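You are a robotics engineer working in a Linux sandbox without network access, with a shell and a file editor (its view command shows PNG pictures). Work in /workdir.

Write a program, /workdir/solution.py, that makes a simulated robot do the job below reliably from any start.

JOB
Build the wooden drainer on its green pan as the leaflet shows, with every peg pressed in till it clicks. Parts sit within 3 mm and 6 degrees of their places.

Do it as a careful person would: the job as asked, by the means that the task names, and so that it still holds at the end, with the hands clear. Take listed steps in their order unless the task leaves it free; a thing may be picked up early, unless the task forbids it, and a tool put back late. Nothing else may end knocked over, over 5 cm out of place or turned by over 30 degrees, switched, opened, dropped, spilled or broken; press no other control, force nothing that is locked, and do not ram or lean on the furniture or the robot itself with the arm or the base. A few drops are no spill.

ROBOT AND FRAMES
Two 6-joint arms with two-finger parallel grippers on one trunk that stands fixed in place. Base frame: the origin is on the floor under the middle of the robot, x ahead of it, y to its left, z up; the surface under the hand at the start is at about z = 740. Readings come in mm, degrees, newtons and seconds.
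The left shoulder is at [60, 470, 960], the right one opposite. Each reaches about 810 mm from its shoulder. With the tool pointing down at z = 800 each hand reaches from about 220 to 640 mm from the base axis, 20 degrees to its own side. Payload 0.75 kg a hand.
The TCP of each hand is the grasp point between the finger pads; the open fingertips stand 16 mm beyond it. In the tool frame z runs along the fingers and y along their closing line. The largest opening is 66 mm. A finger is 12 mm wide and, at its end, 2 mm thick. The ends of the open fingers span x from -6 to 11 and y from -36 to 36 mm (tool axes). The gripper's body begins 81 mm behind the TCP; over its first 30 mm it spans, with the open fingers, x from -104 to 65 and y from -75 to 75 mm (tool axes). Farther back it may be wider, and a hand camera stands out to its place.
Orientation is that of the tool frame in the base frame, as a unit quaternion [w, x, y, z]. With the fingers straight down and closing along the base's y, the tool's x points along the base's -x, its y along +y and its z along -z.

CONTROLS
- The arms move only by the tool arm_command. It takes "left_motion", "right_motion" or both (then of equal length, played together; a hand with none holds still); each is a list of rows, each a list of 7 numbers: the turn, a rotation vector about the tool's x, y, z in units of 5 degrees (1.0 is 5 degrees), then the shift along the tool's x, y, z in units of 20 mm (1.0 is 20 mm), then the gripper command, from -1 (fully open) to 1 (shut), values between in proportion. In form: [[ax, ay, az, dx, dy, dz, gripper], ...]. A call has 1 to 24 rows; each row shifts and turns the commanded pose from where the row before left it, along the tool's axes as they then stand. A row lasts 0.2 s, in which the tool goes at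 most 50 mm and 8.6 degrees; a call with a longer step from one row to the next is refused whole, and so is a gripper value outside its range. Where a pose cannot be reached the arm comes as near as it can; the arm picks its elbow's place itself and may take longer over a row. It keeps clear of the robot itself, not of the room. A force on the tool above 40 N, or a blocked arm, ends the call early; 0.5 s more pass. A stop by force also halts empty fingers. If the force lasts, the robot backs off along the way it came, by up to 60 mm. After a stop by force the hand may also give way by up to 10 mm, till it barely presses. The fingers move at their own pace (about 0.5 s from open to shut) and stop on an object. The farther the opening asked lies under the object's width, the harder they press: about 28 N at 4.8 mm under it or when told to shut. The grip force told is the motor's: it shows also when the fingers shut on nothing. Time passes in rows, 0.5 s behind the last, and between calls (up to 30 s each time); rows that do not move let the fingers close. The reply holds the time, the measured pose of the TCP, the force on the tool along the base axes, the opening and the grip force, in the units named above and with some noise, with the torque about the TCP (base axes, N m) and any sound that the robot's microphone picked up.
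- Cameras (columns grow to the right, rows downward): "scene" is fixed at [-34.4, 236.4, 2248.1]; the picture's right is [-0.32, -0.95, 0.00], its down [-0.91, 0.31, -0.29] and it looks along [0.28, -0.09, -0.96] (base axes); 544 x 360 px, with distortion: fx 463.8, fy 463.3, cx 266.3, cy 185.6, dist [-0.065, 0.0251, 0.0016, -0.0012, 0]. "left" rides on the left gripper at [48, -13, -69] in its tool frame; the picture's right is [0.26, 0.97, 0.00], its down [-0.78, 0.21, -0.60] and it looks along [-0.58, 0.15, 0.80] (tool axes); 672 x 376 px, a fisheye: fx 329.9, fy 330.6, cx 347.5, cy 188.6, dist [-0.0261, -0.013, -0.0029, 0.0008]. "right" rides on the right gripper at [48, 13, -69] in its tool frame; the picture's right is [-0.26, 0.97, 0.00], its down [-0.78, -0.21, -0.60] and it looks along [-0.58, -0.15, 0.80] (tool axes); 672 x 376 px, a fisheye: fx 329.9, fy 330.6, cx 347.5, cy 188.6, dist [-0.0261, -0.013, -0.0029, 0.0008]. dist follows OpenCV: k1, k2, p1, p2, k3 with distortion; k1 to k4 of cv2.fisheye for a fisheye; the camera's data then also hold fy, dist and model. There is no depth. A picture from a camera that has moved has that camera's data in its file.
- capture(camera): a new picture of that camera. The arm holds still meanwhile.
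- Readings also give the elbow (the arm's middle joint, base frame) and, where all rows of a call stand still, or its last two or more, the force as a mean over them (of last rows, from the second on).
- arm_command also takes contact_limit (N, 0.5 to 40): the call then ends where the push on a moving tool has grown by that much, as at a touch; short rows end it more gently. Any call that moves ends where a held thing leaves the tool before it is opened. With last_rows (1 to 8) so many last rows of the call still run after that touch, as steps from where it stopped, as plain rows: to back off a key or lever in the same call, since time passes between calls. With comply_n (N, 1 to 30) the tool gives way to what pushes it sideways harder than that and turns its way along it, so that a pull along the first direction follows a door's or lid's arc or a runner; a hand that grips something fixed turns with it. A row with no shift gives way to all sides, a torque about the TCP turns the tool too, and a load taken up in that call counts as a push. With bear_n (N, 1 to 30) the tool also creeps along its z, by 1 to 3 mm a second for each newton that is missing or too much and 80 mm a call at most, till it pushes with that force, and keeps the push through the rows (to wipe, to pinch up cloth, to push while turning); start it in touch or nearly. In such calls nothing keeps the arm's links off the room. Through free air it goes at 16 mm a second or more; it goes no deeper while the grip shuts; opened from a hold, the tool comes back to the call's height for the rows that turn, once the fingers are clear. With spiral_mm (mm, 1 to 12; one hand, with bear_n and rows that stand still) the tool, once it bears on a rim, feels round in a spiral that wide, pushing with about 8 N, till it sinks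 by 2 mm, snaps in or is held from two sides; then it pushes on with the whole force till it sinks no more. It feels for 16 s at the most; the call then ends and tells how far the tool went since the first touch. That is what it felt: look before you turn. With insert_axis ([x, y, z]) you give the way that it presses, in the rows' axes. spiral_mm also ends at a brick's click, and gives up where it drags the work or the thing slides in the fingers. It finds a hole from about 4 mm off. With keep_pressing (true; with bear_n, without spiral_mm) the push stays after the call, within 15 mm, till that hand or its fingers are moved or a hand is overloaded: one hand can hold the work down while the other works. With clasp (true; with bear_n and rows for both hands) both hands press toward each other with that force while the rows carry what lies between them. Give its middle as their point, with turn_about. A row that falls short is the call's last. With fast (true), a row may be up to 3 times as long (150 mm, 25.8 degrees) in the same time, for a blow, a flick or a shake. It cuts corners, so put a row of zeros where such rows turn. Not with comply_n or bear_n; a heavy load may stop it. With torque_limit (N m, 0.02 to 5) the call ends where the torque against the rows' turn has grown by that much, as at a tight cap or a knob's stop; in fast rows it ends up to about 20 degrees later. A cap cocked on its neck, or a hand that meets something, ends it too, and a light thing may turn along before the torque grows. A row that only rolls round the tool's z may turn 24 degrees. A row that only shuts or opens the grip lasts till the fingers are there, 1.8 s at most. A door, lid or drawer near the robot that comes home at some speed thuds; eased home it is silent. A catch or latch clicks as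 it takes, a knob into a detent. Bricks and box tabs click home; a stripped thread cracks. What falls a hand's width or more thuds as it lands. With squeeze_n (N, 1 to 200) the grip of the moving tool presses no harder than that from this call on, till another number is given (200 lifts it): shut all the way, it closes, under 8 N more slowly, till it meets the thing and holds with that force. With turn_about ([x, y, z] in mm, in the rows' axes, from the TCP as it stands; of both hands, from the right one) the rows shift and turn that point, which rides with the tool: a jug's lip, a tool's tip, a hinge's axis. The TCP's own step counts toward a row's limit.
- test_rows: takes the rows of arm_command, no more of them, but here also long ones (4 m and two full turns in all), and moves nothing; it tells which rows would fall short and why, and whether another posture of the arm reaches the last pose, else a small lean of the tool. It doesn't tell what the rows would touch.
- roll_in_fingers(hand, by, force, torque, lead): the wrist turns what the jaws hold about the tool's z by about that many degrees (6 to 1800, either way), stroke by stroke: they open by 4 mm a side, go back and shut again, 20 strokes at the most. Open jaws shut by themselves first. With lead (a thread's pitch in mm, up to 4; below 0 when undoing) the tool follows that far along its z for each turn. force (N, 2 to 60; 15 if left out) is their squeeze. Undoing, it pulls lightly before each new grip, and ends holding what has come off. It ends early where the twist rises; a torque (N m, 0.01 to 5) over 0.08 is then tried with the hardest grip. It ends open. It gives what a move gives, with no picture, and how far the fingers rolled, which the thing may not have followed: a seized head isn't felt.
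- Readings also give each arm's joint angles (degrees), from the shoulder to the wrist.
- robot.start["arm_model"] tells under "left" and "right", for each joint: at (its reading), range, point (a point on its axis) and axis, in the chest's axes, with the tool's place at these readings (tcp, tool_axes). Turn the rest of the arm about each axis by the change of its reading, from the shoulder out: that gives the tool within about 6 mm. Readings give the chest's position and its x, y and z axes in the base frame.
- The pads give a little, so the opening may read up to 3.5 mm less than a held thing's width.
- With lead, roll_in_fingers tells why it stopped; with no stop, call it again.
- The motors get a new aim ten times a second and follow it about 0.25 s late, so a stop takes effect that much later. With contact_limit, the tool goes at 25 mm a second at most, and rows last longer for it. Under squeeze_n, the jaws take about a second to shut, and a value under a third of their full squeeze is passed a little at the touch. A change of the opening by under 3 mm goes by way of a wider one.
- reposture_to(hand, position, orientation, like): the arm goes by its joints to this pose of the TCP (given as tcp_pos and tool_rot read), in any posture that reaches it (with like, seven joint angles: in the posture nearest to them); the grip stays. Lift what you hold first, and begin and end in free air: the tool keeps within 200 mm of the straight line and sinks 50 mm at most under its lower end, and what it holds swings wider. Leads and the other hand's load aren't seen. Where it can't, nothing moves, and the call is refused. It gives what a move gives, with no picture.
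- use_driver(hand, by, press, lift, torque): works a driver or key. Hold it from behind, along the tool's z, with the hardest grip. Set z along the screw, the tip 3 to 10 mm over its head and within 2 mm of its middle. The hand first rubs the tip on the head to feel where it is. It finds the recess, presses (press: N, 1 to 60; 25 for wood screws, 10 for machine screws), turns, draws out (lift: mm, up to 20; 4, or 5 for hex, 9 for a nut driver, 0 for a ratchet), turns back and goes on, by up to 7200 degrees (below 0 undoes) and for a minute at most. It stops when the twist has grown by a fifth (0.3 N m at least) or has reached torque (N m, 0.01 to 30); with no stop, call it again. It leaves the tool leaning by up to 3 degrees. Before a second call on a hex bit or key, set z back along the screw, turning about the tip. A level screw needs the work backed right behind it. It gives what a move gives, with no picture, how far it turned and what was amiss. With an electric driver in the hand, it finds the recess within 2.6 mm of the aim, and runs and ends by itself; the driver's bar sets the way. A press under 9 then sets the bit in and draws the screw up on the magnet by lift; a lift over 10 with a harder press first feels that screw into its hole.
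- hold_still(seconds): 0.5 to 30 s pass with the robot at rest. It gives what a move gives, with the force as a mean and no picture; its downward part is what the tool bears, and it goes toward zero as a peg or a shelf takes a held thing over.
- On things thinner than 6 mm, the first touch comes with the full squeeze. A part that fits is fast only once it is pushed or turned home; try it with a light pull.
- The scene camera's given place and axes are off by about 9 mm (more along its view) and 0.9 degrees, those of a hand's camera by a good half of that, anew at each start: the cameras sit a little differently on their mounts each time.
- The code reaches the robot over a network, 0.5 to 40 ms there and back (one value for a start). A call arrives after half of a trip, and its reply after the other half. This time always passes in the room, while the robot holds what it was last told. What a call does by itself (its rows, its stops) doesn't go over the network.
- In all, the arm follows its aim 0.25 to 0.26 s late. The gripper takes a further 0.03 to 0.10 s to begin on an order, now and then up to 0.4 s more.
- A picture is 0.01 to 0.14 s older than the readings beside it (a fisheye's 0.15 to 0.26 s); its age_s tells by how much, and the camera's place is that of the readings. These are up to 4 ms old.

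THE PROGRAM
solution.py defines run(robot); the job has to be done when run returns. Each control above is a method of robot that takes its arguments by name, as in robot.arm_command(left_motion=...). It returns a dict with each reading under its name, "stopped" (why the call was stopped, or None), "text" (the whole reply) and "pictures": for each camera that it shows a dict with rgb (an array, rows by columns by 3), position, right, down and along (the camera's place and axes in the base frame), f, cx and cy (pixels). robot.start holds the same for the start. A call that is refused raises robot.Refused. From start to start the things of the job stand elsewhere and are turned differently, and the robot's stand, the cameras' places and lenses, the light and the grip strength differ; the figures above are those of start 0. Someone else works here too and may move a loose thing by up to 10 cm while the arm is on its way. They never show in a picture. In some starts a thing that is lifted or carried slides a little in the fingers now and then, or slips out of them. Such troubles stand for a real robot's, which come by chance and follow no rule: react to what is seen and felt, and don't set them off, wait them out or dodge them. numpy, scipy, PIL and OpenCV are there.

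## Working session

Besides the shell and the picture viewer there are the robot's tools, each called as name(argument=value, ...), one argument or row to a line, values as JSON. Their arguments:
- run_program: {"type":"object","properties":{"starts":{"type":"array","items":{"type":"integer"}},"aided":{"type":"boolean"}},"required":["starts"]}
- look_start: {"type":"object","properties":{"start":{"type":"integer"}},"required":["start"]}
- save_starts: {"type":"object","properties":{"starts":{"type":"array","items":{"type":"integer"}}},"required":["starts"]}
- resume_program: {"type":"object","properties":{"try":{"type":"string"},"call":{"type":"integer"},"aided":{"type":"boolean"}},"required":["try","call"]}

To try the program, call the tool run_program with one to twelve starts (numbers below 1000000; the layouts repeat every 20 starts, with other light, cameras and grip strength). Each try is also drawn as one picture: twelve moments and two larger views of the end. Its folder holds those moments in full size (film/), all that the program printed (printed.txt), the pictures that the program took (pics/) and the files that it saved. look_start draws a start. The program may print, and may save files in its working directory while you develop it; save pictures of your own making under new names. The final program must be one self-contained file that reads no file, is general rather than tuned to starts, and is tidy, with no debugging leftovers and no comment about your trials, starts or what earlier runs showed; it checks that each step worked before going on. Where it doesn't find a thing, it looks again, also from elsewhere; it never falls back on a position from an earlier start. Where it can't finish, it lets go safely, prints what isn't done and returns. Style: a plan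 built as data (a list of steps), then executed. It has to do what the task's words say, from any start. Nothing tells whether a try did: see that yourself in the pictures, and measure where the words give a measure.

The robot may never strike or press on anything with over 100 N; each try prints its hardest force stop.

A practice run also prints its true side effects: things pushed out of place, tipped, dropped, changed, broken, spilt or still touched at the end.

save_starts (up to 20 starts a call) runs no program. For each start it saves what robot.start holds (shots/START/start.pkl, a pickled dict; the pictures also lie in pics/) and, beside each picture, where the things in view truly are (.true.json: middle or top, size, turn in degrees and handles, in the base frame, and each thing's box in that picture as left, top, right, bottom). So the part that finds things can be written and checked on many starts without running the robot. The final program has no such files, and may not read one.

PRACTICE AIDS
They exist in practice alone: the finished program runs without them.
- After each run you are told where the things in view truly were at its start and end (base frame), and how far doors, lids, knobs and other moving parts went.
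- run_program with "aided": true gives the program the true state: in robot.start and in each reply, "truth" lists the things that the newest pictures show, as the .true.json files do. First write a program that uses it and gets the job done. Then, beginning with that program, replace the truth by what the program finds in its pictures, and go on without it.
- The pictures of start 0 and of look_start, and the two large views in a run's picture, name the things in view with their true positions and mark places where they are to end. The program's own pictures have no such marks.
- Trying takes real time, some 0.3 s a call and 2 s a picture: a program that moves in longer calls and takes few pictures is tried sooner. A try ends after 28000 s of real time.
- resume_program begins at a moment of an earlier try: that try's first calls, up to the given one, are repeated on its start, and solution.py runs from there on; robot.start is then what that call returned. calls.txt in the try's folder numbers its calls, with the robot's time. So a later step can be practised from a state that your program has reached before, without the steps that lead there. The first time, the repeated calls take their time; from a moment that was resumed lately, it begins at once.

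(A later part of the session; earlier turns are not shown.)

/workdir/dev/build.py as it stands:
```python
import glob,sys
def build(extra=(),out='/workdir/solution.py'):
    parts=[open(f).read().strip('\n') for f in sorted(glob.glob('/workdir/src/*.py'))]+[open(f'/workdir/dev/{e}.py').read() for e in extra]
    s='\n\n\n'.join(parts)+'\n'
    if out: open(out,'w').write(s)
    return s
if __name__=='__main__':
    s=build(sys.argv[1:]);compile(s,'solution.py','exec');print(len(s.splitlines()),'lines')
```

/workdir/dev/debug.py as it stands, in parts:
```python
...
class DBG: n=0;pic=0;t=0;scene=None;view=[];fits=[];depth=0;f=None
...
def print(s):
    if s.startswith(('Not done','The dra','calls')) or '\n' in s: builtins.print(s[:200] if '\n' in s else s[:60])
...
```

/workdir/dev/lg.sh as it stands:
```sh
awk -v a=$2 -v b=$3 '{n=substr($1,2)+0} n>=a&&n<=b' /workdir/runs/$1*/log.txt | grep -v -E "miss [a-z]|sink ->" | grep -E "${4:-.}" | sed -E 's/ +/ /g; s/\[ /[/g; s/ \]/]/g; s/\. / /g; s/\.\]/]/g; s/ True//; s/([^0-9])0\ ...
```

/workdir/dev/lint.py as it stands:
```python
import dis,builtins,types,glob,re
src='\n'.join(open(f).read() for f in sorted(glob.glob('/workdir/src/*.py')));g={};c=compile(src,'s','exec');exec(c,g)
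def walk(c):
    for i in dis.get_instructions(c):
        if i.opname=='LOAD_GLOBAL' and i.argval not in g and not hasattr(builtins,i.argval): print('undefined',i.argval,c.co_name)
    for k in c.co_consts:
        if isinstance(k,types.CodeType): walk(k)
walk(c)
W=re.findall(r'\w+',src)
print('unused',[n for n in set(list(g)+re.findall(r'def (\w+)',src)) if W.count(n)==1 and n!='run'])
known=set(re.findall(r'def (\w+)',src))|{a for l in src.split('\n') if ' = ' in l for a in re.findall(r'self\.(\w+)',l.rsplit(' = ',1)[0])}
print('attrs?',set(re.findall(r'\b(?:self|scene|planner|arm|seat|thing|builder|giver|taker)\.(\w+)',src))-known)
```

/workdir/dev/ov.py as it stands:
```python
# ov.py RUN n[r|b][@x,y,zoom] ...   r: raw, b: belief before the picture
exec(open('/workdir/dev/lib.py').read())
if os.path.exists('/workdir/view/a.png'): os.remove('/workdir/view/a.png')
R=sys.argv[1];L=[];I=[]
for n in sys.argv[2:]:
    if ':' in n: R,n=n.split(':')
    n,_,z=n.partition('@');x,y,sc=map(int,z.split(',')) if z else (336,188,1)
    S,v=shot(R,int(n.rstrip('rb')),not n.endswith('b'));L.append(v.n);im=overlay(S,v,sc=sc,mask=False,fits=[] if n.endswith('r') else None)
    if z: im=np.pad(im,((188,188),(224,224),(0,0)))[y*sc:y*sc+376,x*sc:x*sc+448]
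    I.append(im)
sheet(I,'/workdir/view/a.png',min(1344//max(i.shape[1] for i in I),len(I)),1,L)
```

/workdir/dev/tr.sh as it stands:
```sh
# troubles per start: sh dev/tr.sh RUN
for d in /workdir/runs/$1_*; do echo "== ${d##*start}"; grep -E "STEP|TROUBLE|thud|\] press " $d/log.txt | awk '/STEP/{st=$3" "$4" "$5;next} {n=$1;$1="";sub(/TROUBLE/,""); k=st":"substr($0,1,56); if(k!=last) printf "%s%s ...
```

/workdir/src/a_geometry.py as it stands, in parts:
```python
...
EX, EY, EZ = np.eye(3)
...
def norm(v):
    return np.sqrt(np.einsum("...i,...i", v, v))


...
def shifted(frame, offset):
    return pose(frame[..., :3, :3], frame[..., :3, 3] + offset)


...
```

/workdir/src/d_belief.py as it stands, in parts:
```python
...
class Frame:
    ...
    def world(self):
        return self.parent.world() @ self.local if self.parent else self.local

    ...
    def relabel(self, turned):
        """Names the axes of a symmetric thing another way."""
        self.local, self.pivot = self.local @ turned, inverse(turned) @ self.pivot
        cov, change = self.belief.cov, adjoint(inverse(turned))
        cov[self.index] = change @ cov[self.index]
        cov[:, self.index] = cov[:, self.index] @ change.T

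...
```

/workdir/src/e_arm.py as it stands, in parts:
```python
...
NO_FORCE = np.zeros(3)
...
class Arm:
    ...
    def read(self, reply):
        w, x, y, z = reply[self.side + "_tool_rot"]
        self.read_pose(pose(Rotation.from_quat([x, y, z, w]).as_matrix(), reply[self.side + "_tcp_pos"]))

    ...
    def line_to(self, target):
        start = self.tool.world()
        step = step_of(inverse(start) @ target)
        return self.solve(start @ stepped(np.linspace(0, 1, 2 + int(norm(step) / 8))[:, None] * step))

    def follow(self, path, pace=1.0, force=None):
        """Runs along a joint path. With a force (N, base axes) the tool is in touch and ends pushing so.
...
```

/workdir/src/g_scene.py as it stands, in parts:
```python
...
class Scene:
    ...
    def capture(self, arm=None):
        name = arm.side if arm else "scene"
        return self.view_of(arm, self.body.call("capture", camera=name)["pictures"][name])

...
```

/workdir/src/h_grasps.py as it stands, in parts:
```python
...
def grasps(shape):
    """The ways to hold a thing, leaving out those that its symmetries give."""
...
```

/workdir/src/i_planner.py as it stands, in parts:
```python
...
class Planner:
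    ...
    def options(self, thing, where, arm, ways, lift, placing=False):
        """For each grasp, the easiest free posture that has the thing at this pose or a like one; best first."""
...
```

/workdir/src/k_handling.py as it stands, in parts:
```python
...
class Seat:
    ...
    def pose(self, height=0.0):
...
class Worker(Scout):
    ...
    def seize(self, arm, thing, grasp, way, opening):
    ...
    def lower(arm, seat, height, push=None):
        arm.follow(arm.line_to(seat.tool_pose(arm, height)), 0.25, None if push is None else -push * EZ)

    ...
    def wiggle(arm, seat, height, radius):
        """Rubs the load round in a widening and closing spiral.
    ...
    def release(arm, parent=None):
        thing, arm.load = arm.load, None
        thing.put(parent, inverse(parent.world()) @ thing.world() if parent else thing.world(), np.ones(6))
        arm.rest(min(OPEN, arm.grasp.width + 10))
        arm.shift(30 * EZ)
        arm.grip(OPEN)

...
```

run_program(
  starts=[86,104,88,89,90,91,92,93,94,95],
)

```text
start 86: the program ran to its end; ended at 1383 s after 1008 calls; force stops 0; side effects: none; picture: runs/024_start86/film.png
truly, at the start (base frame, mm): green drainer pan middle [427.0, 72.0, 747.0], turned -98.0 degrees; notched bearer middle [425.0, 359.0, 761.0], turned -91.0 degrees; notched bearer middle [425.0, 309.0, 761.0], turned -91.0 degrees; plate rail middle [552.0, 583.0, 757.0], turned -144.0 degrees; plate rail middle [463.0, 405.0, 760.0], turned 0.0 degrees; glass rail middle [427.0, 459.0, 760.0], turned -1.0 degrees; cream cutlery pot middle [416.0, -482.0, 782.0], turned -149.0 degrees; green pot divider middle [525.0, -198.0, 798.0], turned -90.0 degrees; short drainer peg middle [320.0, -168.0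, 786.0], turned -90.0 degrees; short drainer peg middle [320.0, -214.0, 786.0], turned -90.0 degrees; short drainer peg middle [320.0, -260.0, 786.0], turned -90.0 degrees; short drainer peg middle [320.0, -306.0, 786.0], turned -90.0 degrees; short drainer peg middle [320.0, -352.0, 786.0], turned -90.0 degrees; short drainer peg middle [368.0, -168.0, 786.0], turned -90.0 degrees; short drainer peg middle [368.0, -214.0, 786.0], turned -90.0 degrees; short drainer peg middle [368.0, -260.0, 786.0], turned -90.0 degrees
truly, at the end (base frame, mm): green drainer pan middle [427.0, 72.0, 747.0], turned -99.0 degrees; notched bearer middle [418.0, 12.0, 758.0], turned -99.0 degrees; notched bearer middle [447.0, 200.0, 758.0], turned -99.0 degrees; plate rail middle [371.0, 116.0, 765.0], turned 81.0 degrees; plate rail middle [433.0, 106.0, 765.0], turned -99.0 degrees; glass rail middle [494.0, 97.0, 765.0], turned -99.0 degrees; cream cutlery pot middle [408.0, -59.0, 787.0], turned -99.0 degrees; green pot divider middle [407.0, -58.0, 799.0], turned -99.0 degrees; short drainer peg middle [444.0, 177.0, 801.0], turned -128.0 degrees; short drainer peg middle [438.0, 142.0, 801.0], turned -70.0 degrees; short drainer peg middle [432.0, 106.0, 801.0], turned 35.0 degrees; short drainer peg middle [427.0, 70.0, 801.0], turned 6.0 degrees; short drainer peg middle [421.0, 35.0, 801.0], turned 19.0 degrees; short drainer peg middle [382.0, 187.0, 801.0], turned -115.0 degrees; short drainer peg middle [376.0, 151.0, 801.0], turned 111.0 degrees; short drainer peg middle [371.0, 116.0, 801.0], turned 22.0 degrees
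The drainer is built.
calls 1008 sim 1383s real 1703s cpu 139s

start 104: the program ran to its end; ended at 1458 s after 1053 calls; force stops 4, the hardest at 40 N; side effects: none; picture: runs/024_start104/film.png
truly, at the start (base frame, mm): green drainer pan middle [574.0, -30.0, 747.0], turned -90.0 degrees; notched bearer middle [598.0, 243.0, 761.0], turned -94.0 degrees; notched bearer middle [424.0, -42.0, 753.0], turned 6.0 degrees; plate rail middle [593.0, 405.0, 760.0], turned -173.0 degrees; plate rail middle [602.0, 292.0, 760.0], turned -4.0 degrees; glass rail middle [606.0, 342.0, 760.0], turned -4.0 degrees; cream cutlery pot middle [692.0, -472.0, 790.0], turned -113.0 degrees; green pot divider middle [675.0, -298.0, 798.0], turned -90.0 degrees; short drainer peg middle [470.0, -268.0, 786.0], turned -90.0 degrees; short drainer peg middle [470.0, -314.0, 786.0], turned -90.0 degrees; short drainer peg middle [470.0, -360.0, 786.0], turned -90.0 degrees; short drainer peg middle [470.0, -406.0, 786.0], turned -90.0 degrees; short drainer peg middle [470.0, -452.0, 786.0], turned -90.0 degrees; short drainer peg middle [518.0, -268.0, 786.0], turned -90.0 degrees; short drainer peg middle [518.0, -314.0, 786.0], turned -90.0 degrees; short drainer peg middle [518.0, -360.0, 786.0], turned -90.0 degrees
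truly, at the end (base frame, mm): green drainer pan middle [567.0, -20.0, 747.0], turned -89.0 degrees; notched bearer middle [568.0, -81.0, 758.0], turned 91.0 degrees; notched bearer middle [565.0, 109.0, 758.0], turned 91.0 degrees; plate rail middle [505.0, 13.0, 765.0], turned 91.0 degrees; plate rail middle [566.0, 15.0, 765.0], turned -89.0 degrees; glass rail middle [628.0, 15.0, 765.0], turned -89.0 degrees; cream cutlery pot middle [568.0, -152.0, 787.0], turned -89.0 degrees; green pot divider middle [567.0, -151.0, 799.0], turned -89.0 degrees; short drainer peg middle [565.0, 87.0, 801.0], turned -121.0 degrees; short drainer peg middle [566.0, 50.0, 801.0], turned -103.0 degrees; short drainer peg middle [566.0, 14.0, 801.0], turned -57.0 degrees; short drainer peg middle [566.0, -22.0, 801.0], turned -43.0 degrees; short drainer peg middle [567.0, -57.0, 801.0], turned -29.0 degrees; short drainer peg middle [504.0, 85.0, 801.0], turned -73.0 degrees; short drainer peg middle [504.0, 49.0, 801.0], turned -43.0 degrees; short drainer peg middle [505.0, 13.0, 801.0], turned -44.0 degrees
The drainer is built.
calls 1053 sim 1458s real 1797s cpu 135s

start 88: the program ran to its end; ended at 2666 s after 2151 calls; force stops 1, the hardest at 40 N; side effects: none; picture: runs/024_start88/film.png
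truly, at the start (base frame, mm): green drainer pan middle [512.0, 117.0, 747.0], turned -93.0 degrees; notched bearer middle [494.0, 394.0, 761.0], turned -91.0 degrees; notched bearer middle [493.0, 344.0, 761.0], turned -91.0 degrees; plate rail middle [522.0, 714.0, 752.0], turned -157.0 degrees; plate rail middle [495.0, 444.0, 760.0], turned -1.0 degrees; glass rail middle [470.0, 535.0, 760.0], turned 176.0 degrees; cream cutlery pot middle [628.0, -300.0, 790.0], turned -114.0 degrees; green pot divider middle [575.0, -148.0, 798.0], turned -90.0 degrees; short drainer peg middle [370.0, -118.0, 786.0], turned -90.0 degrees; short drainer peg middle [370.0, -164.0, 786.0], turned -90.0 degrees; short drainer peg middle [370.0, -210.0, 786.0], turned -90.0 degrees; short drainer peg middle [370.0, -256.0, 786.0], turned -90.0 degrees; short drainer peg middle [370.0, -302.0, 786.0], turned -90.0 degrees; short drainer peg middle [418.0, -118.0, 786.0], turned -90.0 degrees; short drainer peg middle [418.0, -164.0, 786.0], turned -90.0 degrees; short drainer peg middle [418.0, -210.0, 786.0], turned -90.0 degrees
truly, at the end (base frame, mm): green drainer pan middle [512.0, 117.0, 747.0], turned -93.0 degrees; notched bearer middle [509.0, 58.0, 758.0], turned -93.0 degrees; notched bearer middle [518.0, 247.0, 758.0], turned -93.0 degrees; plate rail middle [451.0, 156.0, 765.0], turned 87.0 degrees; plate rail middle [513.0, 153.0, 765.0], turned -92.0 degrees; glass rail middle [575.0, 150.0, 765.0], turned -93.0 degrees; cream cutlery pot middle [628.0, -300.0, 790.0], turned -114.0 degrees; green pot divider middle [575.0, -148.0, 798.0], turned -90.0 degrees; short drainer peg middle [516.0, 225.0, 801.0], turned -65.0 degrees; short drainer peg middle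 [515.0, 189.0, 801.0], turned -107.0 degrees; short drainer peg middle [513.0, 153.0, 802.0], turned 100.0 degrees; short drainer peg middle [512.0, 117.0, 801.0], turned 88.0 degrees; short drainer peg middle [510.0, 81.0, 801.0], turned -119.0 degrees; short drainer peg middle [454.0, 228.0, 801.0], turned -34.0 degrees; short drainer peg middle [453.0, 192.0, 801.0], turned 44.0 degrees; short drainer peg middle [451.0, 156.0, 801.0], turned 68.0 degrees
Not done: fit the peg 4 of the front rail; fit the peg 5 of 
calls 2151 sim 2666s real 3099s cpu 212s

start 89: the program ran to its end; ended at 1298 s after 967 calls; force stops 0; side effects: none; picture: runs/024_start89/film.png
truly, at the start (base frame, mm): green drainer pan middle [510.0, 20.0, 747.0], turned -90.0 degrees; notched bearer middle [592.0, 278.0, 761.0], turned -80.0 degrees; notched bearer middle [379.0, 240.0, 761.0], turned -104.0 degrees; plate rail middle [650.0, 553.0, 752.0], turned 173.0 degrees; plate rail middle [539.0, 328.0, 760.0], turned 0.0 degrees; glass rail middle [490.0, 400.0, 760.0], turned 0.0 degrees; cream cutlery pot middle [507.0, -456.0, 788.0], turned 163.0 degrees; green pot divider middle [575.0, -248.0, 798.0], turned -90.0 degrees; short drainer peg middle [370.0, -218.0, 786.0], turned -90.0 degrees; short drainer peg middle [370.0, -264.0, 786.0], turned -90.0 degrees; short drainer peg middle [370.0, -310.0, 786.0], turned -90.0 degrees; short drainer peg middle [370.0, -356.0, 786.0], turned -90.0 degrees; short drainer peg middle [370.0, -402.0, 786.0], turned -90.0 degrees; short drainer peg middle [418.0, -218.0, 786.0], turned -90.0 degrees; short drainer peg middle [418.0, -264.0, 786.0], turned -90.0 degrees; short drainer peg middle [418.0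, -310.0, 786.0], turned -90.0 degrees
truly, at the end (base frame, mm): green drainer pan middle [495.0, 15.0, 747.0], turned -90.0 degrees; notched bearer middle [496.0, -45.0, 758.0], turned -90.0 degrees; notched bearer middle [496.0, 145.0, 758.0], turned -90.0 degrees; plate rail middle [434.0, 50.0, 765.0], turned 90.0 degrees; plate rail middle [496.0, 50.0, 765.0], turned -90.0 degrees; glass rail middle [558.0, 50.0, 765.0], turned -90.0 degrees; cream cutlery pot middle [495.0, -117.0, 787.0], turned 90.0 degrees; green pot divider middle [494.0, -117.0, 799.0], turned -90.0 degrees; short drainer peg middle [496.0, 122.0, 801.0], turned 28.0 degrees; short drainer peg middle [496.0, 86.0, 801.0], turned -87.0 degrees; short drainer peg middle [496.0, 50.0, 801.0], turned -30.0 degrees; short drainer peg middle [495.0, 14.0, 801.0], turned -43.0 degrees; short drainer peg middle [495.0, -22.0, 801.0], turned -44.0 degrees; short drainer peg middle [435.0, 122.0, 801.0], turned 104.0 degrees; short drainer peg middle [434.0, 86.0, 801.0], turned -62.0 degrees; short drainer peg middle [434.0, 50.0, 801.0], turned -43.0 degrees
The drainer is built.
calls 967 sim 1298s real 1632s cpu 134s

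start 90: the program ran to its end; ended at 1429 s after 1128 calls; force stops 0; side effects: none; picture: runs/024_start90/film.png
truly, at the start (base frame, mm): green drainer pan middle [403.0, 41.0, 747.0], turned -93.0 degrees; notched bearer middle [475.0, 310.0, 761.0], turned -90.0 degrees; notched bearer middle [458.0, 255.0, 761.0], turned -83.0 degrees; plate rail middle [573.0, 543.0, 752.0], turned -173.0 degrees; plate rail middle [403.0, 363.0, 760.0], turned -1.0 degrees; glass rail middle [404.0, 413.0, 760.0], turned -1.0 degrees; cream cutlery pot middle [327.0, -460.0, 782.0], turned -91.0 degrees; green pot divider middle [475.0, -248.0, 798.0], turned -90.0 degrees; short drainer peg middle [270.0, -218.0, 786.0], turned -90.0 degrees; short drainer peg middle [270.0, -264.0, 786.0], turned -90.0 degrees; short drainer peg middle [270.0, -310.0, 786.0], turned -90.0 degrees; short drainer peg middle [270.0, -356.0, 786.0], turned -90.0 degrees; short drainer peg middle [270.0, -402.0, 786.0], turned -90.0 degrees; short drainer peg middle [318.0, -218.0, 786.0], turned -90.0 degrees; short drainer peg middle [318.0, -264.0, 786.0], turned -90.0 degrees; short drainer peg middle [318.0, -310.0, 786.0], turned -90.0 degrees
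truly, at the end (base frame, mm): green drainer pan middle [403.0, 41.0, 747.0], turned -92.0 degrees; notched bearer middle [400.0, -19.0, 758.0], turned -92.0 degrees; notched bearer middle [408.0, 171.0, 758.0], turned -92.0 degrees; plate rail middle [343.0, 78.0, 765.0], turned 88.0 degrees; plate rail middle [404.0, 75.0, 765.0], turned -92.0 degrees; glass rail middle [466.0, 73.0, 765.0], turned -92.0 degrees; cream cutlery pot middle [397.0, -91.0, 787.0], turned -93.0 degrees; green pot divider middle [397.0, -92.0, 799.0], turned -93.0 degrees; short drainer peg middle [407.0, 147.0, 801.0], turned 55.0 degrees; short drainer peg middle [406.0, 111.0, 801.0], turned 13.0 degrees; short drainer peg middle [404.0, 75.0, 801.0], turned 44.0 degrees; short drainer peg middle [403.0, 39.0, 801.0], turned 90.0 degrees; short drainer peg middle [401.0, 3.0, 801.0], turned 132.0 degrees; short drainer peg middle [346.0, 149.0, 801.0], turned 14.0 degrees; short drainer peg middle [344.0, 113.0, 801.0], turned 0.0 degrees; short drainer peg middle [343.0, 78.0, 801.0], turned 1.0 degrees
The drainer is built.
calls 1128 sim 1430s real 1936s cpu 158s

start 91: the program ran to its end; ended at 1569 s after 1149 calls; force stops 0; side effects: none; picture: runs/024_start91/film.png
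truly, at the start (base frame, mm): green drainer pan middle [474.0, 63.0, 747.0], turned -89.0 degrees; notched bearer middle [518.0, 613.0, 753.0], turned 99.0 degrees; notched bearer middle [425.0, 320.0, 761.0], turned 57.0 degrees; plate rail middle [490.0, 500.0, 760.0], turned 0.0 degrees; plate rail middle [500.0, 399.0, 760.0], turned 0.0 degrees; glass rail middle [476.0, 465.0, 760.0], turned 0.0 degrees; cream cutlery pot middle [656.0, -361.0, 789.0], turned 41.0 degrees; green pot divider middle [575.0, -198.0, 798.0], turned -90.0 degrees; short drainer peg middle [370.0, -168.0, 786.0], turned -90.0 degrees; short drainer peg middle [370.0, -214.0, 786.0], turned -90.0 degrees; short drainer peg middle [370.0, -260.0, 786.0], turned -90.0 degrees; short drainer peg middle [370.0, -306.0, 786.0], turned -90.0 degrees; short drainer peg middle [370.0, -352.0, 786.0], turned -90.0 degrees; short drainer peg middle [418.0, -168.0, 786.0], turned -90.0 degrees; short drainer peg middle [418.0, -214.0, 786.0], turned -90.0 degrees; short drainer peg middle [418.0, -260.0, 786.0], turned -90.0 degrees
truly, at the end (base frame, mm): green drainer pan middle [474.0, 63.0, 747.0], turned -89.0 degrees; notched bearer middle [475.0, 3.0, 758.0], turned 91.0 degrees; notched bearer middle [472.0, 193.0, 758.0], turned 91.0 degrees; plate rail middle [412.0, 96.0, 765.0], turned -89.0 degrees; plate rail middle [474.0, 98.0, 765.0], turned -89.0 degrees; glass rail middle [536.0, 100.0, 765.0], turned -89.0 degrees; cream cutlery pot middle [477.0, -69.0, 787.0], turned 91.0 degrees; green pot divider middle [477.0, -68.0, 799.0], turned -89.0 degrees; short drainer peg middle [472.0, 170.0, 801.0], turned 31.0 degrees; short drainer peg middle [473.0, 134.0, 801.0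], turned 44.0 degrees; short drainer peg middle [474.0, 98.0, 801.0], turned 33.0 degrees; short drainer peg middle [474.0, 62.0, 801.0], turned 2.0 degrees; short drainer peg middle [475.0, 26.0, 801.0], turned 12.0 degrees; short drainer peg middle [410.0, 168.0, 801.0], turned 33.0 degrees; short drainer peg middle [411.0, 132.0, 801.0], turned -102.0 degrees; short drainer peg middle [411.0, 96.0, 801.0], turned -28.0 degrees
The drainer is built.
calls 1149 sim 1569s real 1955s cpu 147s

start 92: the program ran to its end; ended at 1268 s after 928 calls; force stops 0; side effects: none; picture: runs/024_start92/film.png
truly, at the start (base frame, mm): green drainer pan middle [527.0, 18.0, 747.0], turned -94.0 degrees; notched bearer middle [488.0, 263.0, 761.0], turned 100.0 degrees; notched bearer middle [347.0, 226.0, 761.0], turned -175.0 degrees; plate rail middle [534.0, 566.0, 752.0], turned -179.0 degrees; plate rail middle [482.0, 348.0, 760.0], turned -1.0 degrees; glass rail middle [417.0, 434.0, 760.0], turned 176.0 degrees; cream cutlery pot middle [456.0, -529.0, 782.0], turned 26.0 degrees; green pot divider middle [575.0, -248.0, 798.0], turned -90.0 degrees; short drainer peg middle [370.0, -218.0, 786.0], turned -90.0 degrees; short drainer peg middle [370.0, -264.0, 786.0], turned -90.0 degrees; short drainer peg middle [370.0, -310.0, 786.0], turned -90.0 degrees; short drainer peg middle [370.0, -356.0, 786.0], turned -90.0 degrees; short drainer peg middle [370.0, -402.0, 786.0], turned -90.0 degrees; short drainer peg middle [418.0, -218.0, 786.0], turned -90.0 degrees; short drainer peg middle [418.0, -264.0, 786.0], turned -90.0 degrees; short drainer peg middle [418.0, -310.0, 786.0], turned -90.0 degrees
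truly, at the end (base frame, mm): green drainer pan middle [513.0, 10.0, 747.0], turned -95.0 degrees; notched bearer middle [509.0, -50.0, 758.0], turned 85.0 degrees; notched bearer middle [524.0, 139.0, 758.0], turned -95.0 degrees; plate rail middle [455.0, 49.0, 765.0], turned 85.0 degrees; plate rail middle [516.0, 44.0, 765.0], turned -95.0 degrees; glass rail middle [578.0, 39.0, 765.0], turned 85.0 degrees; cream cutlery pot middle [502.0, -121.0, 787.0], turned 85.0 degrees; green pot divider middle [501.0, -120.0, 799.0], turned -95.0 degrees; short drainer peg middle [522.0, 116.0, 801.0], turned -36.0 degrees; short drainer peg middle [519.0, 80.0, 801.0], turned 12.0 degrees; short drainer peg middle [516.0, 44.0, 801.0], turned -78.0 degrees; short drainer peg middle [513.0, 9.0, 801.0], turned -48.0 degrees; short drainer peg middle [510.0, -27.0, 801.0], turned -48.0 degrees; short drainer peg middle [461.0, 121.0, 801.0], turned -34.0 degrees; short drainer peg middle [458.0, 85.0, 801.0], turned -66.0 degrees; short drainer peg middle [455.0, 49.0, 801.0], turned -48.0 degrees
The drainer is built.
calls 928 sim 1268s real 1594s cpu 123s

start 93: the program ran to its end; ended at 1665 s after 1179 calls; force stops 0; side effects: none; picture: runs/024_start93/film.png
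truly, at the start (base frame, mm): green drainer pan middle [491.0, 112.0, 747.0], turned -88.0 degrees; notched bearer middle [501.0, 390.0, 761.0], turned -94.0 degrees; notched bearer middle [497.0, 341.0, 761.0], turned -94.0 degrees; plate rail middle [527.0, 556.0, 760.0], turned -13.0 degrees; plate rail middle [504.0, 440.0, 760.0], turned -4.0 degrees; glass rail middle [507.0, 490.0, 760.0], turned -4.0 degrees; cream cutlery pot middle [625.0, -263.0, 790.0], turned 146.0 degrees; green pot divider middle [575.0, -148.0, 798.0], turned -90.0 degrees; short drainer peg middle [370.0, -118.0, 786.0], turned -90.0 degrees; short drainer peg middle [370.0, -164.0, 786.0], turned -90.0 degrees; short drainer peg middle [370.0, -210.0, 786.0], turned -90.0 degrees; short drainer peg middle [370.0, -256.0, 786.0], turned -90.0 degrees; short drainer peg middle [370.0, -302.0, 786.0], turned -90.0 degrees; short drainer peg middle [418.0, -118.0, 786.0], turned -90.0 degrees; short drainer peg middle [418.0, -164.0, 786.0], turned -90.0 degrees; short drainer peg middle [418.0, -210.0, 786.0], turned -90.0 degrees
truly, at the end (base frame, mm): green drainer pan middle [491.0, 112.0, 747.0], turned -88.0 degrees; notched bearer middle [493.0, 52.0, 758.0], turned -88.0 degrees; notched bearer middle [485.0, 241.0, 758.0], turned -88.0 degrees; plate rail middle [427.0, 144.0, 765.0], turned -88.0 degrees; plate rail middle [489.0, 146.0, 765.0], turned -88.0 degrees; glass rail middle [551.0, 149.0, 765.0], turned -88.0 degrees; cream cutlery pot middle [496.0, -20.0, 787.0], turned 92.0 degrees; green pot divider middle [495.0, -21.0, 799.0], turned -88.0 degrees; short drainer peg middle [486.0, 218.0, 801.0], turned -44.0 degrees; short drainer peg middle [487.0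, 182.0, 801.0], turned 4.0 degrees; short drainer peg middle [489.0, 146.0, 801.0], turned 50.0 degrees; short drainer peg middle [490.0, 110.0, 801.0], turned 34.0 degrees; short drainer peg middle [491.0, 74.0, 801.0], turned -12.0 degrees; short drainer peg middle [424.0, 215.0, 801.0], turned -43.0 degrees; short drainer peg middle [425.0, 179.0, 801.0], turned 49.0 degrees; short drainer peg middle [427.0, 143.0, 801.0], turned 47.0 degrees
The drainer is built.
calls 1179 sim 1665s real 1959s cpu 150s

start 94: the program ran to its end; ended at 1197 s after 872 calls; force stops 1, the hardest at 40 N; side effects: none; picture: runs/024_start94/film.png
truly, at the start (base frame, mm): green drainer pan middle [533.0, 28.0, 747.0], turned -83.0 degrees; notched bearer middle [522.0, 321.0, 761.0], turned -90.0 degrees; notched bearer middle [523.0, 271.0, 761.0], turned -90.0 degrees; plate rail middle [474.0, 553.0, 756.0], turned 36.0 degrees; plate rail middle [522.0, 371.0, 760.0], turned 0.0 degrees; glass rail middle [522.0, 421.0, 760.0], turned 0.0 degrees; cream cutlery pot middle [705.0, -356.0, 789.0], turned 109.0 degrees; green pot divider middle [625.0, -248.0, 798.0], turned -90.0 degrees; short drainer peg middle [420.0, -218.0, 786.0], turned -90.0 degrees; short drainer peg middle [420.0, -264.0, 786.0], turned -90.0 degrees; short drainer peg middle [420.0, -310.0, 786.0], turned -90.0 degrees; short drainer peg middle [420.0, -356.0, 786.0], turned -90.0 degrees; short drainer peg middle [420.0, -402.0, 786.0], turned -90.0 degrees; short drainer peg middle [468.0, -218.0, 786.0], turned -90.0 degrees; short drainer peg middle [468.0, -264.0, 786.0], turned -90.0 degrees; short drainer peg middle [468.0, -310.0, 786.0], turned -90.0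 degrees
truly, at the end (base frame, mm): green drainer pan middle [457.0, 14.0, 747.0], turned -83.0 degrees; notched bearer middle [464.0, -45.0, 758.0], turned -83.0 degrees; notched bearer middle [441.0, 144.0, 758.0], turned -83.0 degrees; plate rail middle [391.0, 42.0, 765.0], turned -83.0 degrees; plate rail middle [453.0, 50.0, 765.0], turned -83.0 degrees; glass rail middle [514.0, 57.0, 765.0], turned 97.0 degrees; cream cutlery pot middle [706.0, -356.0, 789.0], turned 109.0 degrees; green pot divider middle [625.0, -248.0, 798.0], turned -90.0 degrees; short drainer peg middle [444.0, 121.0, 801.0], turned 51.0 degrees; short drainer peg middle [448.0, 85.0, 801.0], turned -97.0 degrees; short drainer peg middle [453.0, 50.0, 801.0], turned -38.0 degrees; short drainer peg middle [457.0, 14.0, 801.0], turned -50.0 degrees; short drainer peg middle [462.0, -22.0, 801.0], turned -51.0 degrees; short drainer peg middle [382.0, 113.0, 801.0], turned -82.0 degrees; short drainer peg middle [386.0, 77.0, 801.0], turned -54.0 degrees; short drainer peg middle [391.0, 42.0, 801.0], turned -70.0 degrees
Not done: fit the pot; fit the divider; have the pan in its 
calls 872 sim 1197s real 1472s cpu 102s

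start 95: the program ran to its end; ended at 1209 s after 896 calls; force stops 0; side effects: none; picture: runs/024_start95/film.png
truly, at the start (base frame, mm): green drainer pan middle [521.0, 11.0, 747.0], turned -91.0 degrees; notched bearer middle [607.0, 323.0, 761.0], turned -92.0 degrees; notched bearer middle [351.0, 226.0, 761.0], turned 6.0 degrees; plate rail middle [482.0, 450.0, 760.0], turned 3.0 degrees; plate rail middle [521.0, 359.0, 760.0], turned -178.0 degrees; glass rail middle [485.0, 400.0, 760.0], turned 3.0 degrees; cream cutlery pot middle [652.0, -284.0, 788.0], turned 4.0 degrees; green pot divider middle [575.0, -248.0, 798.0], turned -90.0 degrees; short drainer peg middle [370.0, -218.0, 786.0], turned -90.0 degrees; short drainer peg middle [370.0, -264.0, 786.0], turned -90.0 degrees; short drainer peg middle [370.0, -310.0, 786.0], turned -90.0 degrees; short drainer peg middle [370.0, -356.0, 786.0], turned -90.0 degrees; short drainer peg middle [370.0, -402.0, 786.0], turned -90.0 degrees; short drainer peg middle [418.0, -218.0, 786.0], turned -90.0 degrees; short drainer peg middle [418.0, -264.0, 786.0], turned -90.0 degrees; short drainer peg middle [418.0, -310.0, 786.0], turned -90.0 degrees
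truly, at the end (base frame, mm): green drainer pan middle [504.0, 3.0, 747.0], turned -92.0 degrees; notched bearer middle [503.0, -56.0, 758.0], turned -91.0 degrees; notched bearer middle [508.0, 134.0, 758.0], turned 89.0 degrees; plate rail middle [444.0, 40.0, 765.0], turned -92.0 degrees; plate rail middle [505.0, 39.0, 765.0], turned 88.0 degrees; glass rail middle [567.0, 37.0, 765.0], turned -92.0 degrees; cream cutlery pot middle [500.0, -129.0, 787.0], turned 88.0 degrees; green pot divider middle [499.0, -129.0, 799.0], turned -92.0 degrees; short drainer peg middle [507.0, 110.0, 801.0], turned -135.0 degrees; short drainer peg middle [506.0, 75.0, 801.0], turned -44.0 degrees; short drainer peg middle [505.0, 38.0, 801.0], turned -63.0 degrees; short drainer peg middle [504.0, 2.0, 801.0], turned -30.0 degrees; short drainer peg middle [502.0, -34.0, 801.0], turned -45.0 degrees; short drainer peg middle [445.0, 112.0, 801.0], turned -45.0 degrees; short drainer peg middle [444.0, 76.0, 801.0], turned -63.0 degrees; short drainer peg middle [444.0, 40.0, 801.0], turned -64.0 degrees
The drainer is built.
calls 896 sim 1209s real 1514s cpu 113s
```

```bash
cd /workdir && rm -rf bak/src6 && cp -r src bak/src6 && sh dev/tr.sh 024 | cut -c1-120
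```

```text
== 104
[127] bearer 2 :  the right arm was out of reach+
[225] middle  :  the plate rail has slipped out of the left hand
[290] glass  :  the glass rail has slipped out of the left hand
[501] peg 3 glass:  the right arm was stopped in row 4 (right hand): the f
[505] peg 3 glass:  the right arm was stopped in row 3 (right hand): the f
== 86
== 88
[721] peg 5 middle:  the short peg is not where it was
[1108] peg 4 front: press peg 4 of the front rail t=1574
[1120] peg 4 front: press peg 4 of the front rail t=1593
[1132] peg 4 front: press peg 4 of the front rail t=1605
[1144] peg 4 front:  the peg 4 of the front rail does not sit in its place
[1146] peg 4 front: press peg 4 of the front rail t=1619
[1157] peg 4 front: press peg 4 of the front rail t=1631
[1168] peg 4 front: press peg 4 of the front rail t=1642
[1179] peg 4 front: press peg 4 of the front rail t=1653
[1190] peg 4 front: press peg 4 of the front rail t=1664
[1201] peg 4 front: press peg 4 of the front rail t=1675
[1212] peg 4 front: press peg 4 of the front rail t=1686
[1223] peg 4 front: press peg 4 of the front rail t=1697
[1234] peg 4 front:  the peg 4 of the front rail does not sit in its place
[1236] peg 4 front: press peg 4 of the front rail t=1712
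[1247] peg 4 front: press peg 4 of the front rail t=1724
[1258] peg 4 front: press peg 4 of the front rail t=1735
[1270] peg 4 front: press peg 4 of the front rail t=1747
[1282] peg 4 front: press peg 4 of the front rail t=1759
[1294] peg 4 front: press peg 4 of the front rail t=1771
[1305] peg 4 front: press peg 4 of the front rail t=1782
[1316] peg 4 front: press peg 4 of the front rail t=1793
[1327] peg 4 front:  the peg 4 of the front rail does not sit in its place
[1329] peg 4 front: press peg 4 of the front rail t=1807
[1340] peg 4 front: press peg 4 of the front rail t=1818
[1351] peg 4 front: press peg 4 of the front rail t=1829
[1363] peg 4 front: press peg 4 of the front rail t=1841
[1374] peg 4 front: press peg 4 of the front rail t=1852
[1385] peg 4 front: press peg 4 of the front rail t=1864
[1396] peg 4 front: press peg 4 of the front rail t=1875
[1407] peg 4 front: press peg 4 of the front rail t=1886
[1418] peg 4 front:  the peg 4 of the front rail does not sit in its place
[1420] peg 4 front: press peg 4 of the front rail t=1900
[1432] peg 4 front: press peg 4 of the front rail t=1913
[1443] peg 4 front: press peg 4 of the front rail t=1924
[1454] peg 4 front: press peg 4 of the front rail t=1935
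[1465] peg 4 front: press peg 4 of the front rail t=1946
[1477] peg 4 front: press peg 4 of the front rail t=1959
[1488] peg 4 front: press peg 4 of the front rail t=1970
[1499] peg 4 front: press peg 4 of the front rail t=1981
[1510] peg 4 front:  the peg 4 of the front rail does not sit in its place
[1512] peg 4 front: press peg 4 of the front rail t=1994
[1523] peg 4 front: press peg 4 of the front rail t=2007
[1534] peg 4 front: press peg 4 of the front rail t=2018
[1545] peg 4 front: press peg 4 of the front rail t=2030
[1556] peg 4 front: press peg 4 of the front rail t=2041
[1567] peg 4 front: press peg 4 of the front rail t=2052
[1578] peg 4 front: press peg 4 of the front rail t=2063
[1589] peg 4 front: press peg 4 of the front rail t=2074
[1600] peg 4 front:  the peg 4 of the front rail does not sit in its place
[1602] peg 4 front: press peg 4 of the front rail t=2088
[1613] peg 4 front: press peg 4 of the front rail t=2102
[1624] peg 4 front: press peg 4 of the front rail t=2113
[1635] peg 4 front: press peg 4 of the front rail t=2124
[1646] peg 4 front: press peg 4 of the front rail t=2136
[1657] peg 4 front: press peg 4 of the front rail t=2147
[1668] peg 4 front: press peg 4 of the front rail t=2158
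[1679] peg 4 front: press peg 4 of the front rail t=2169
[1690] peg 4 front:  the peg 4 of the front rail does not sit in its place
[1692] peg 4 front: press peg 4 of the front rail t=2183
[1703] peg 4 front: press peg 4 of the front rail t=2197
[1714] peg 4 front: press peg 4 of the front rail t=2208
[1726] peg 4 front: press peg 4 of the front rail t=2220
[1738] peg 4 front: press peg 4 of the front rail t=2232
[1749] peg 4 front: press peg 4 of the front rail t=2243
[1760] peg 4 front: press peg 4 of the front rail t=2254
[1771] peg 4 front: press peg 4 of the front rail t=2265
[1782] peg 4 front:  the peg 4 of the front rail does not sit in its place
[1784] peg 4 front: press peg 4 of the front rail t=2279
[1796] peg 4 front: press peg 4 of the front rail t=2295
[1807] peg 4 front: press peg 4 of the front rail t=2306
[1819] peg 4 front: press peg 4 of the front rail t=2318
[1830] peg 4 front: press peg 4 of the front rail t=2330
[1841] peg 4 front: press peg 4 of the front rail t=2341
[1852] peg 4 front: press peg 4 of the front rail t=2352
[1863] peg 4 front: press peg 4 of the front rail t=2363
[1874] peg 4 front:  the peg 4 of the front rail does not sit in its place
[1876] peg 4 front: press peg 4 of the front rail t=2377
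[1887] peg 4 front: press peg 4 of the front rail t=2389
[1898] peg 4 front: press peg 4 of the front rail t=2400
[1909] peg 4 front: press peg 4 of the front rail t=2412
[1921] peg 4 front: press peg 4 of the front rail t=2424
[1932] peg 4 front: press peg 4 of the front rail t=2436
[1943] peg 4 front: press peg 4 of the front rail t=2447
[1954] peg 4 front: press peg 4 of the front rail t=2458
[1966] peg 4 front:  the peg 4 of the front rail does not sit in its place
[1968] peg 4 front: press peg 4 of the front rail t=2473
[1979] peg 4 front: press peg 4 of the front rail t=2485
[1990] peg 4 front: press peg 4 of the front rail t=2496
[2001] peg 4 front: press peg 4 of the front rail t=2508
[2012] peg 4 front: press peg 4 of the front rail t=2519
[2023] peg 4 front: press peg 4 of the front rail t=2530
[2034] peg 4 front: press peg 4 of the front rail t=2541
[2046] peg 4 front: press peg 4 of the front rail t=2553
[2057] peg 4 front:  the peg 4 of the front rail does not sit in its place
[2059] peg 4 front: press peg 4 of the front rail t=2567
[2070] peg 4 front: press peg 4 of the front rail t=2580
[2081] peg 4 front: press peg 4 of the front rail t=2591
[2092] peg 4 front: press peg 4 of the front rail t=2602
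[2103] peg 4 front: press peg 4 of the front rail t=2613
[2114] peg 4 front: press peg 4 of the front rail t=2624
[2125] peg 4 front: press peg 4 of the front rail t=2635
[2136] peg 4 front: press peg 4 of the front rail t=2646
[2147] peg 4 front:  the peg 4 of the front rail does not sit in its place
== 89
== 90
[877] divider  :  the divider does not go in++
== 91
== 92
== 93
[87] bearer 2 :  the bearer is not where it was
== 94
[845] pot  :  no way is found to take the pot to its place+++++++++++
== 95
```

```bash
cd /workdir && sed -i 's/$/ | awk "!(\/: press\/ \&\& ++p>3)" | head -60/' dev/tr.sh; cat dev/tr.sh; sh dev/lg.sh 024_start88 1040 1119 'say|TROUBLE|pick|place|hand_over|F \[|push_home|release|check|press|sink|wiggle' | cut -c1-120 | tail -32; sh dev/lg.sh 024_start88 1085 1119 'miss' | tail -12
```

```text
# troubles per start: sh dev/tr.sh RUN | awk "!(/: press/ && ++p>3)" | head -60
for d in /workdir/runs/$1_*; do echo "== ${d##*start}"; grep -E "STEP|TROUBLE|thud|\] press " $d/log.txt | awk '/STEP/{st=$3" "$4" "$5;next} {n=$1;$1="";sub(/TROUBLE/,""); k=st":"substr($0,1,56); if(k!=last) printf "%s%s %s", (last?"\n":""), n, k; else printf "+"; last=k} END{if(last)print ""}'; done | awk "!(/: press/ && ++p>3)" | head -60
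[1041] hand_over right t=1482
[1055] place left peg 4 of the front rail t=1503
[1081] sink right,left peg 4 of the front rail 8.0 t=1531
[1082] mov l [452 116 850] err [.1 -.1 1.5] .2deg F [-0 -0 -0] [4.0, -2.8, 5.8]
[1084] push_home right,left peg 4 of the front rail t=1533
[1085] mov l [451 117 838] err [-1 .9 -3.9] .5deg F [-0 -0 -9] [1.4, .0, 9.8]
[1087] wiggle left peg 4 of the front rail .0 2.0 t=1535
[1088] mov l [449 117 838] err [-1.1 1.5 -6.3] .8deg F [-0 -0 -1.5] [-6.6, 5.0, -.3]
[1089] mov l [450 117 838] err [-.8 1.1 -6.2] .7deg F [-0 -0 -12] [5.6, -4.7, -.5]
[1091] wiggle left peg 4 of the front rail .0 2.0 t=1543
[1093] mov l [450 117 843] err [-.2 1.7 -3.8] .9deg F [-0 -0 -1.5] [-19.6, 18.4, -.2]
[1094] mov l [449 118 837] err [-.9 1.9 -9.8] .4deg F [-0 -0 -15] [18.7, -16.2, 1.5]
[1096] wiggle left peg 4 of the front rail .0 2.0 t=1551
[1098] mov l [449 115 842] err [.1 1.9 -4.8] .6deg q [-43 57 41 4 98 6] F [-0 -0 -1.5] [1.5, -2.2, 2.8]
[1103] push_home ->
[1103] release left plate rail t=1568
[1106] check peg 4 of the front rail right,left t=1574
[1108] press peg 4 of the front rail t=1574
[1116] mov l [451 116 854] err [-.9 2.8 -.6] .2deg F [-0 -0 -24] [12.2, -11.0, 30.5]
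[1119] check peg 4 of the front rail left t=1593
[1087] miss -> [2.91 -3.33 .09 3.39 4.7 -6.63]
[1091] miss -> [3.98 -3.06 .28 2.92 5.43 -7.79]
[1096] miss -> [3.88 -5.98 .15 4.33 5.42 -10.22]
[1103] miss -> [2.4 -2.7 -.17 -.44 1.28 .94]
[1108] miss -> [.49 -.8 -.17 .71 .48 1.69]
[1115] miss -> [.36 -.64 -.18 .62 .32 1.85]
```

```bash
cd /workdir && grep -E "say|STEP fit the peg" runs/024_start88/log.txt | cut -c1-70 | sed 's/STEP fit the//; s/ of the//' | tr '\n' ' ' | sed 's/  */ /g'; echo; sh dev/lg.sh 024_start88 1078 1091 'peg|miss' | cut -c1-100; sed -n '1083,1087p' runs/024_start88/calls.txt | cut -c1-200; cat dev/x_resume.py; export OMP_NUM_THREADS=1 OPENBLAS_NUM_THREADS=1; python dev/ov.py 024_start88 1086 1087 1102 1102r
```

```text
[325] say heard: snap [413] say heard: snap [495] say heard: snap [527] say heard: snap [559] say heard: snap [631] say heard: snap [701] say heard: snap [785] say heard: snap [816] say heard: snap [889] say heard: snap [1000] say heard: snap [1392] say stopped in row 4 (left hand): the force on the tool passe 
[1078] trk RL short peg sc52/74 [.1 .6 -0 -.2 0 -.8]
[1078] miss -> [-.65 .41 -.06 -1.06 -1.8 17.63]
[1081] trk RL short peg sc63/78 [.1 .1 -0 -.4 0 .9]
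[1081] miss -> [-.05 -.1 .14 .3 .32 15.55]
[1081] sink right,left peg 4 of the front rail 8.0 t=1531
[1084] trk RL short peg sc65/79 [-.1 .5 0 -.2 -.1 -.5]
[1084] miss -> [-.29 .28 -.17 -.4 -.04 8.35]
[1084] push_home right,left peg 4 of the front rail t=1533
[1087] trk RL short peg sc44/83 JUMP 86/77 [.3 -5 -.2 -2.2 .6 2.8]
[1087] miss -> [2.91 -3.33 .09 3.39 4.7 -6.63]
[1087] wiggle left peg 4 of the front rail .0 2.0 t=1535
[1091] trk RL short peg sc60/82 JUMP 79/84 [-.8 -5.9 -.1 -2.2 .3 1.9]
[1091] miss -> [3.98 -3.06 .28 2.92 5.43 -7.79]
[1091] wiggle left peg 4 of the front rail .0 2.0 t=1543
1083 1532.9 s capture
1084 1533.0 s capture
1085 1535.0 s arm_command
1086 1535.1 s capture
1087 1535.1 s capture
# resume_program helper: /workdir/dev/resume.txt = "RUN CALL first step title" (CALL must be a capture with an ov file)
def experiment(robot):
    r,n,title=open('/workdir/dev/resume.txt').read().strip().split(' ',2);DBG.n=int(n)
    now=robot.start;robot.start=pickle.load(open(f"/workdir/shots/{int(r.split('start')[1])%20}/start.pkl",'rb'))
    B=Builder(robot);S=B.scene;S.body.readings.update(now)
    d=pickle.load(open(f'/workdir/runs/{r}/ov/{n}.pkl','rb'));d=dict(d[-1],arms=d[0]['arms']);load_state(S,d);S.furnish()
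    plan=make_plan(B);k=[i for i,s in enumerate(plan) if title in s.title][0]
    for s in plan[:k]:
        if s.title.startswith('fit'):
            seat=s.arguments[0];seat.thing=min((t for t in S.things if t.shape is seat.shape),key=lambda t:norm((t.world()-seat.pose())[:3,3]));seat.thing.seated=True;seat.clicked=seat.shape.round
    import glob;k0=min(int(os.path.basename(f)[:-4]) for f in glob.glob(f'/workdir/runs/{r}/ov/*.pkl') if int(os.path.basename(f)[:-4])>26)
    B.pan_place=B.planner.near_wall()[:3,3]+pickle.load(open(f'/workdir/runs/{r}/ov/{k0}.pkl','rb'))[-1]['frames'][S.belief.frames.index(S.pan)]['local'][:3,3]-S.pan.local[:3,3]
    for s in plan[k:]:
        if not B.carry_out(s): builtins.print('Not done',s.title);break
    B.clear_hands()
```

View /workdir/view/a.png

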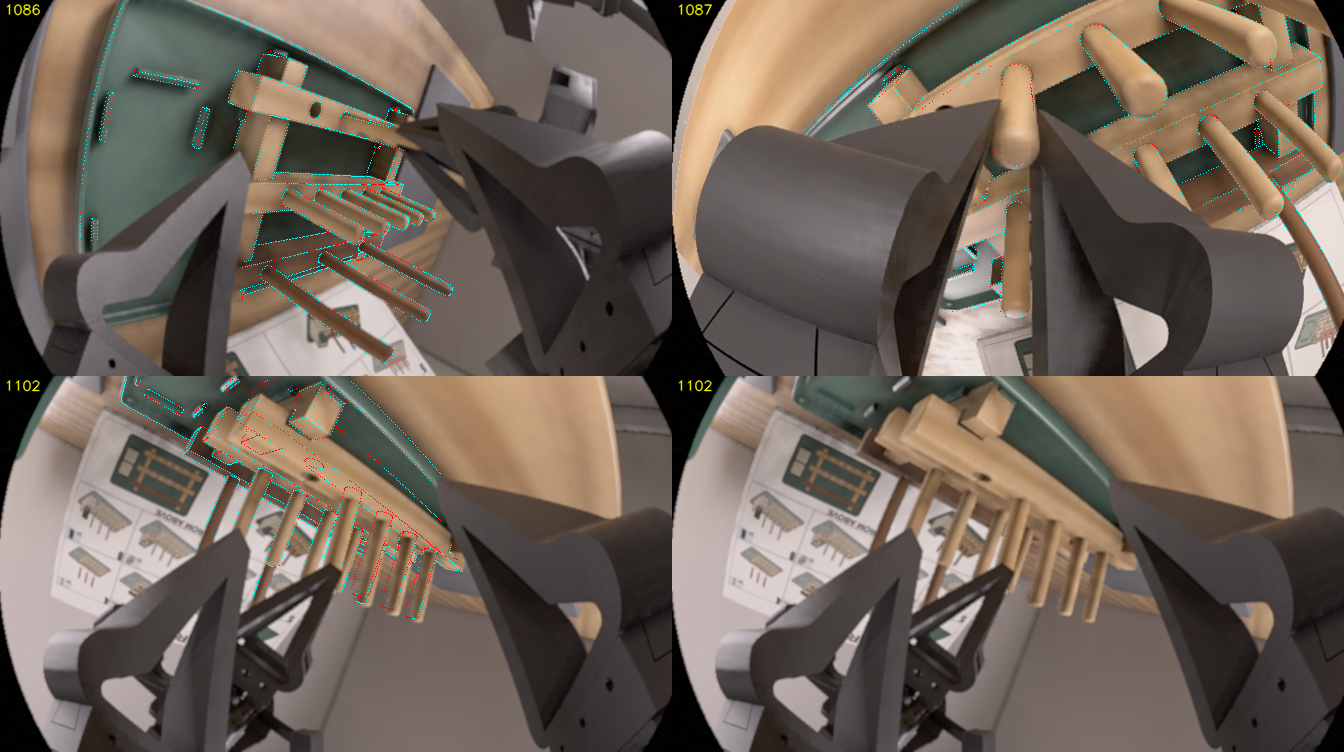

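```bash
cd /workdir && export OMP_NUM_THREADS=1 OPENBLAS_NUM_THREADS=1 && ls runs/024_start88/ov | sort -n | awk '$1+0>1112 && $1+0<1126' | tr '\n' ' '; echo "024_start88 1120 peg 4 of the front" > dev/resume.txt && python - <<'E'
s=open('/workdir/dev/x_resume.py').read()
s=s[:s.index("    for s in plan[k:]:")]+'''    seat=plan[k].arguments[0];seat.thing=t=min((t for t in S.things if t.shape is seat.shape),key=lambda t:norm((t.world()-seat.pose())[:3,3]))
    def tell(w):
        S.capture(arm);T=DBG.last['truth'];builtins.print(w,[(x['name'][:7],x['centre'],x['tilt']) for x in T if norm(np.array(x['centre'][:2])-(450,125))<35])
    o=min([o for a in S.arms for o in B.planner.options(t,t.world(),a,grasps(t.shape)[:19],35)],key=lambda o:o.cost);arm=o.arm
    t.relabel(o.turned);B.seize(arm,t,o.grasp,EZ,26);tell('gripped')
    arm.follow(arm.line_to(shifted(arm.tool.world(),6*EZ)),.1,NO_FORCE);tell('lifted')
    B.wiggle(arm,seat,6,1.5);tell('wiggled')
    arm.follow(arm.line_to(shifted(arm.tool.world(),8*EZ)),.1,NO_FORCE);tell('lifted')
    B.lower(arm,seat,0,9);tell('pushed');builtins.print(S.body.heard_click);B.release(arm,seat.parent.thing)
'''
open('/workdir/dev/x_exp.py','w').write(s)
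E
python dev/build.py debug x_exp; python dev/lint.py
```

```text
1113.pkl 1115.pkl 1120.pkl 1122.pkl 1124.pkl 2365 lines
unused []
attrs? {'arm'}
```

resume_program(
  try="024_start88",
  call=1120,
  aided=true,
)

```text
start 88: the program ran to its end; ended at 1616 s after 20 calls; force stops 0; side effects: none; picture: runs/025_start88/film.png
truly, at the start (base frame, mm): green drainer pan middle [512.0, 117.0, 747.0], turned -93.0 degrees; notched bearer middle [494.0, 394.0, 761.0], turned -91.0 degrees; notched bearer middle [493.0, 344.0, 761.0], turned -91.0 degrees; plate rail middle [522.0, 714.0, 752.0], turned -157.0 degrees; plate rail middle [495.0, 444.0, 760.0], turned -1.0 degrees; glass rail middle [470.0, 535.0, 760.0], turned 176.0 degrees; cream cutlery pot middle [628.0, -300.0, 790.0], turned -114.0 degrees; green pot divider middle [575.0, -148.0, 798.0], turned -90.0 degrees; short drainer peg middle [370.0, -118.0, 786.0], turned -90.0 degrees; short drainer peg middle [370.0, -164.0, 786.0], turned -90.0 degrees; short drainer peg middle [370.0, -210.0, 786.0], turned -90.0 degrees; short drainer peg middle [370.0, -256.0, 786.0], turned -90.0 degrees; short drainer peg middle [370.0, -302.0, 786.0], turned -90.0 degrees; short drainer peg middle [418.0, -118.0, 786.0], turned -90.0 degrees; short drainer peg middle [418.0, -164.0, 786.0], turned -90.0 degrees; short drainer peg middle [418.0, -210.0, 786.0], turned -90.0 degrees
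truly, at the end (base frame, mm): green drainer pan middle [512.0, 117.0, 747.0], turned -93.0 degrees; notched bearer middle [509.0, 57.0, 758.0], turned -93.0 degrees; notched bearer middle [518.0, 247.0, 758.0], turned -93.0 degrees; plate rail middle [451.0, 156.0, 765.0], turned 87.0 degrees; plate rail middle [514.0, 152.0, 765.0], turned -92.0 degrees; glass rail middle [575.0, 150.0, 765.0], turned -93.0 degrees; cream cutlery pot middle [628.0, -300.0, 790.0], turned -114.0 degrees; green pot divider middle [575.0, -148.0, 798.0], turned -90.0 degrees; short drainer peg middle [517.0, 224.0, 801.0], turned -65.0 degrees; short drainer peg middle [515.0, 189.0, 801.0], turned -107.0 degrees; short drainer peg middle [513.0, 153.0, 802.0], turned 100.0 degrees; short drainer peg middle [512.0, 117.0, 801.0], turned 88.0 degrees; short drainer peg middle [455.0, 227.0, 801.0], turned -34.0 degrees; short drainer peg middle [453.0, 192.0, 801.0], turned 44.0 degrees; short drainer peg middle [451.0, 155.0, 801.0], turned 68.0 degrees; short drainer peg middle [450.0, 120.0, 801.0], turned -13.0 degrees
gripped [('plate r', [452.0, 155.0, 765.0], 0), ('short d', [452.0, 155.0, 801.0], 0)]
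lifted [('plate r', [452.0, 155.0, 769.0], 2), ('short d', [452.0, 156.0, 805.0], 2)]
wiggled [('plate r', [452.0, 155.0, 768.0], 2), ('short d', [451.0, 156.0, 804.0], 2)]
lifted [('plate r', [451.0, 155.0, 776.0], 2), ('short d', [451.0, 156.0, 812.0], 2)]
pushed [('plate r', [451.0, 156.0, 765.0], 0), ('short d', [451.0, 155.0, 801.0], 0)]
False
calls 1140 sim 1616s real 33s cpu 2s
```

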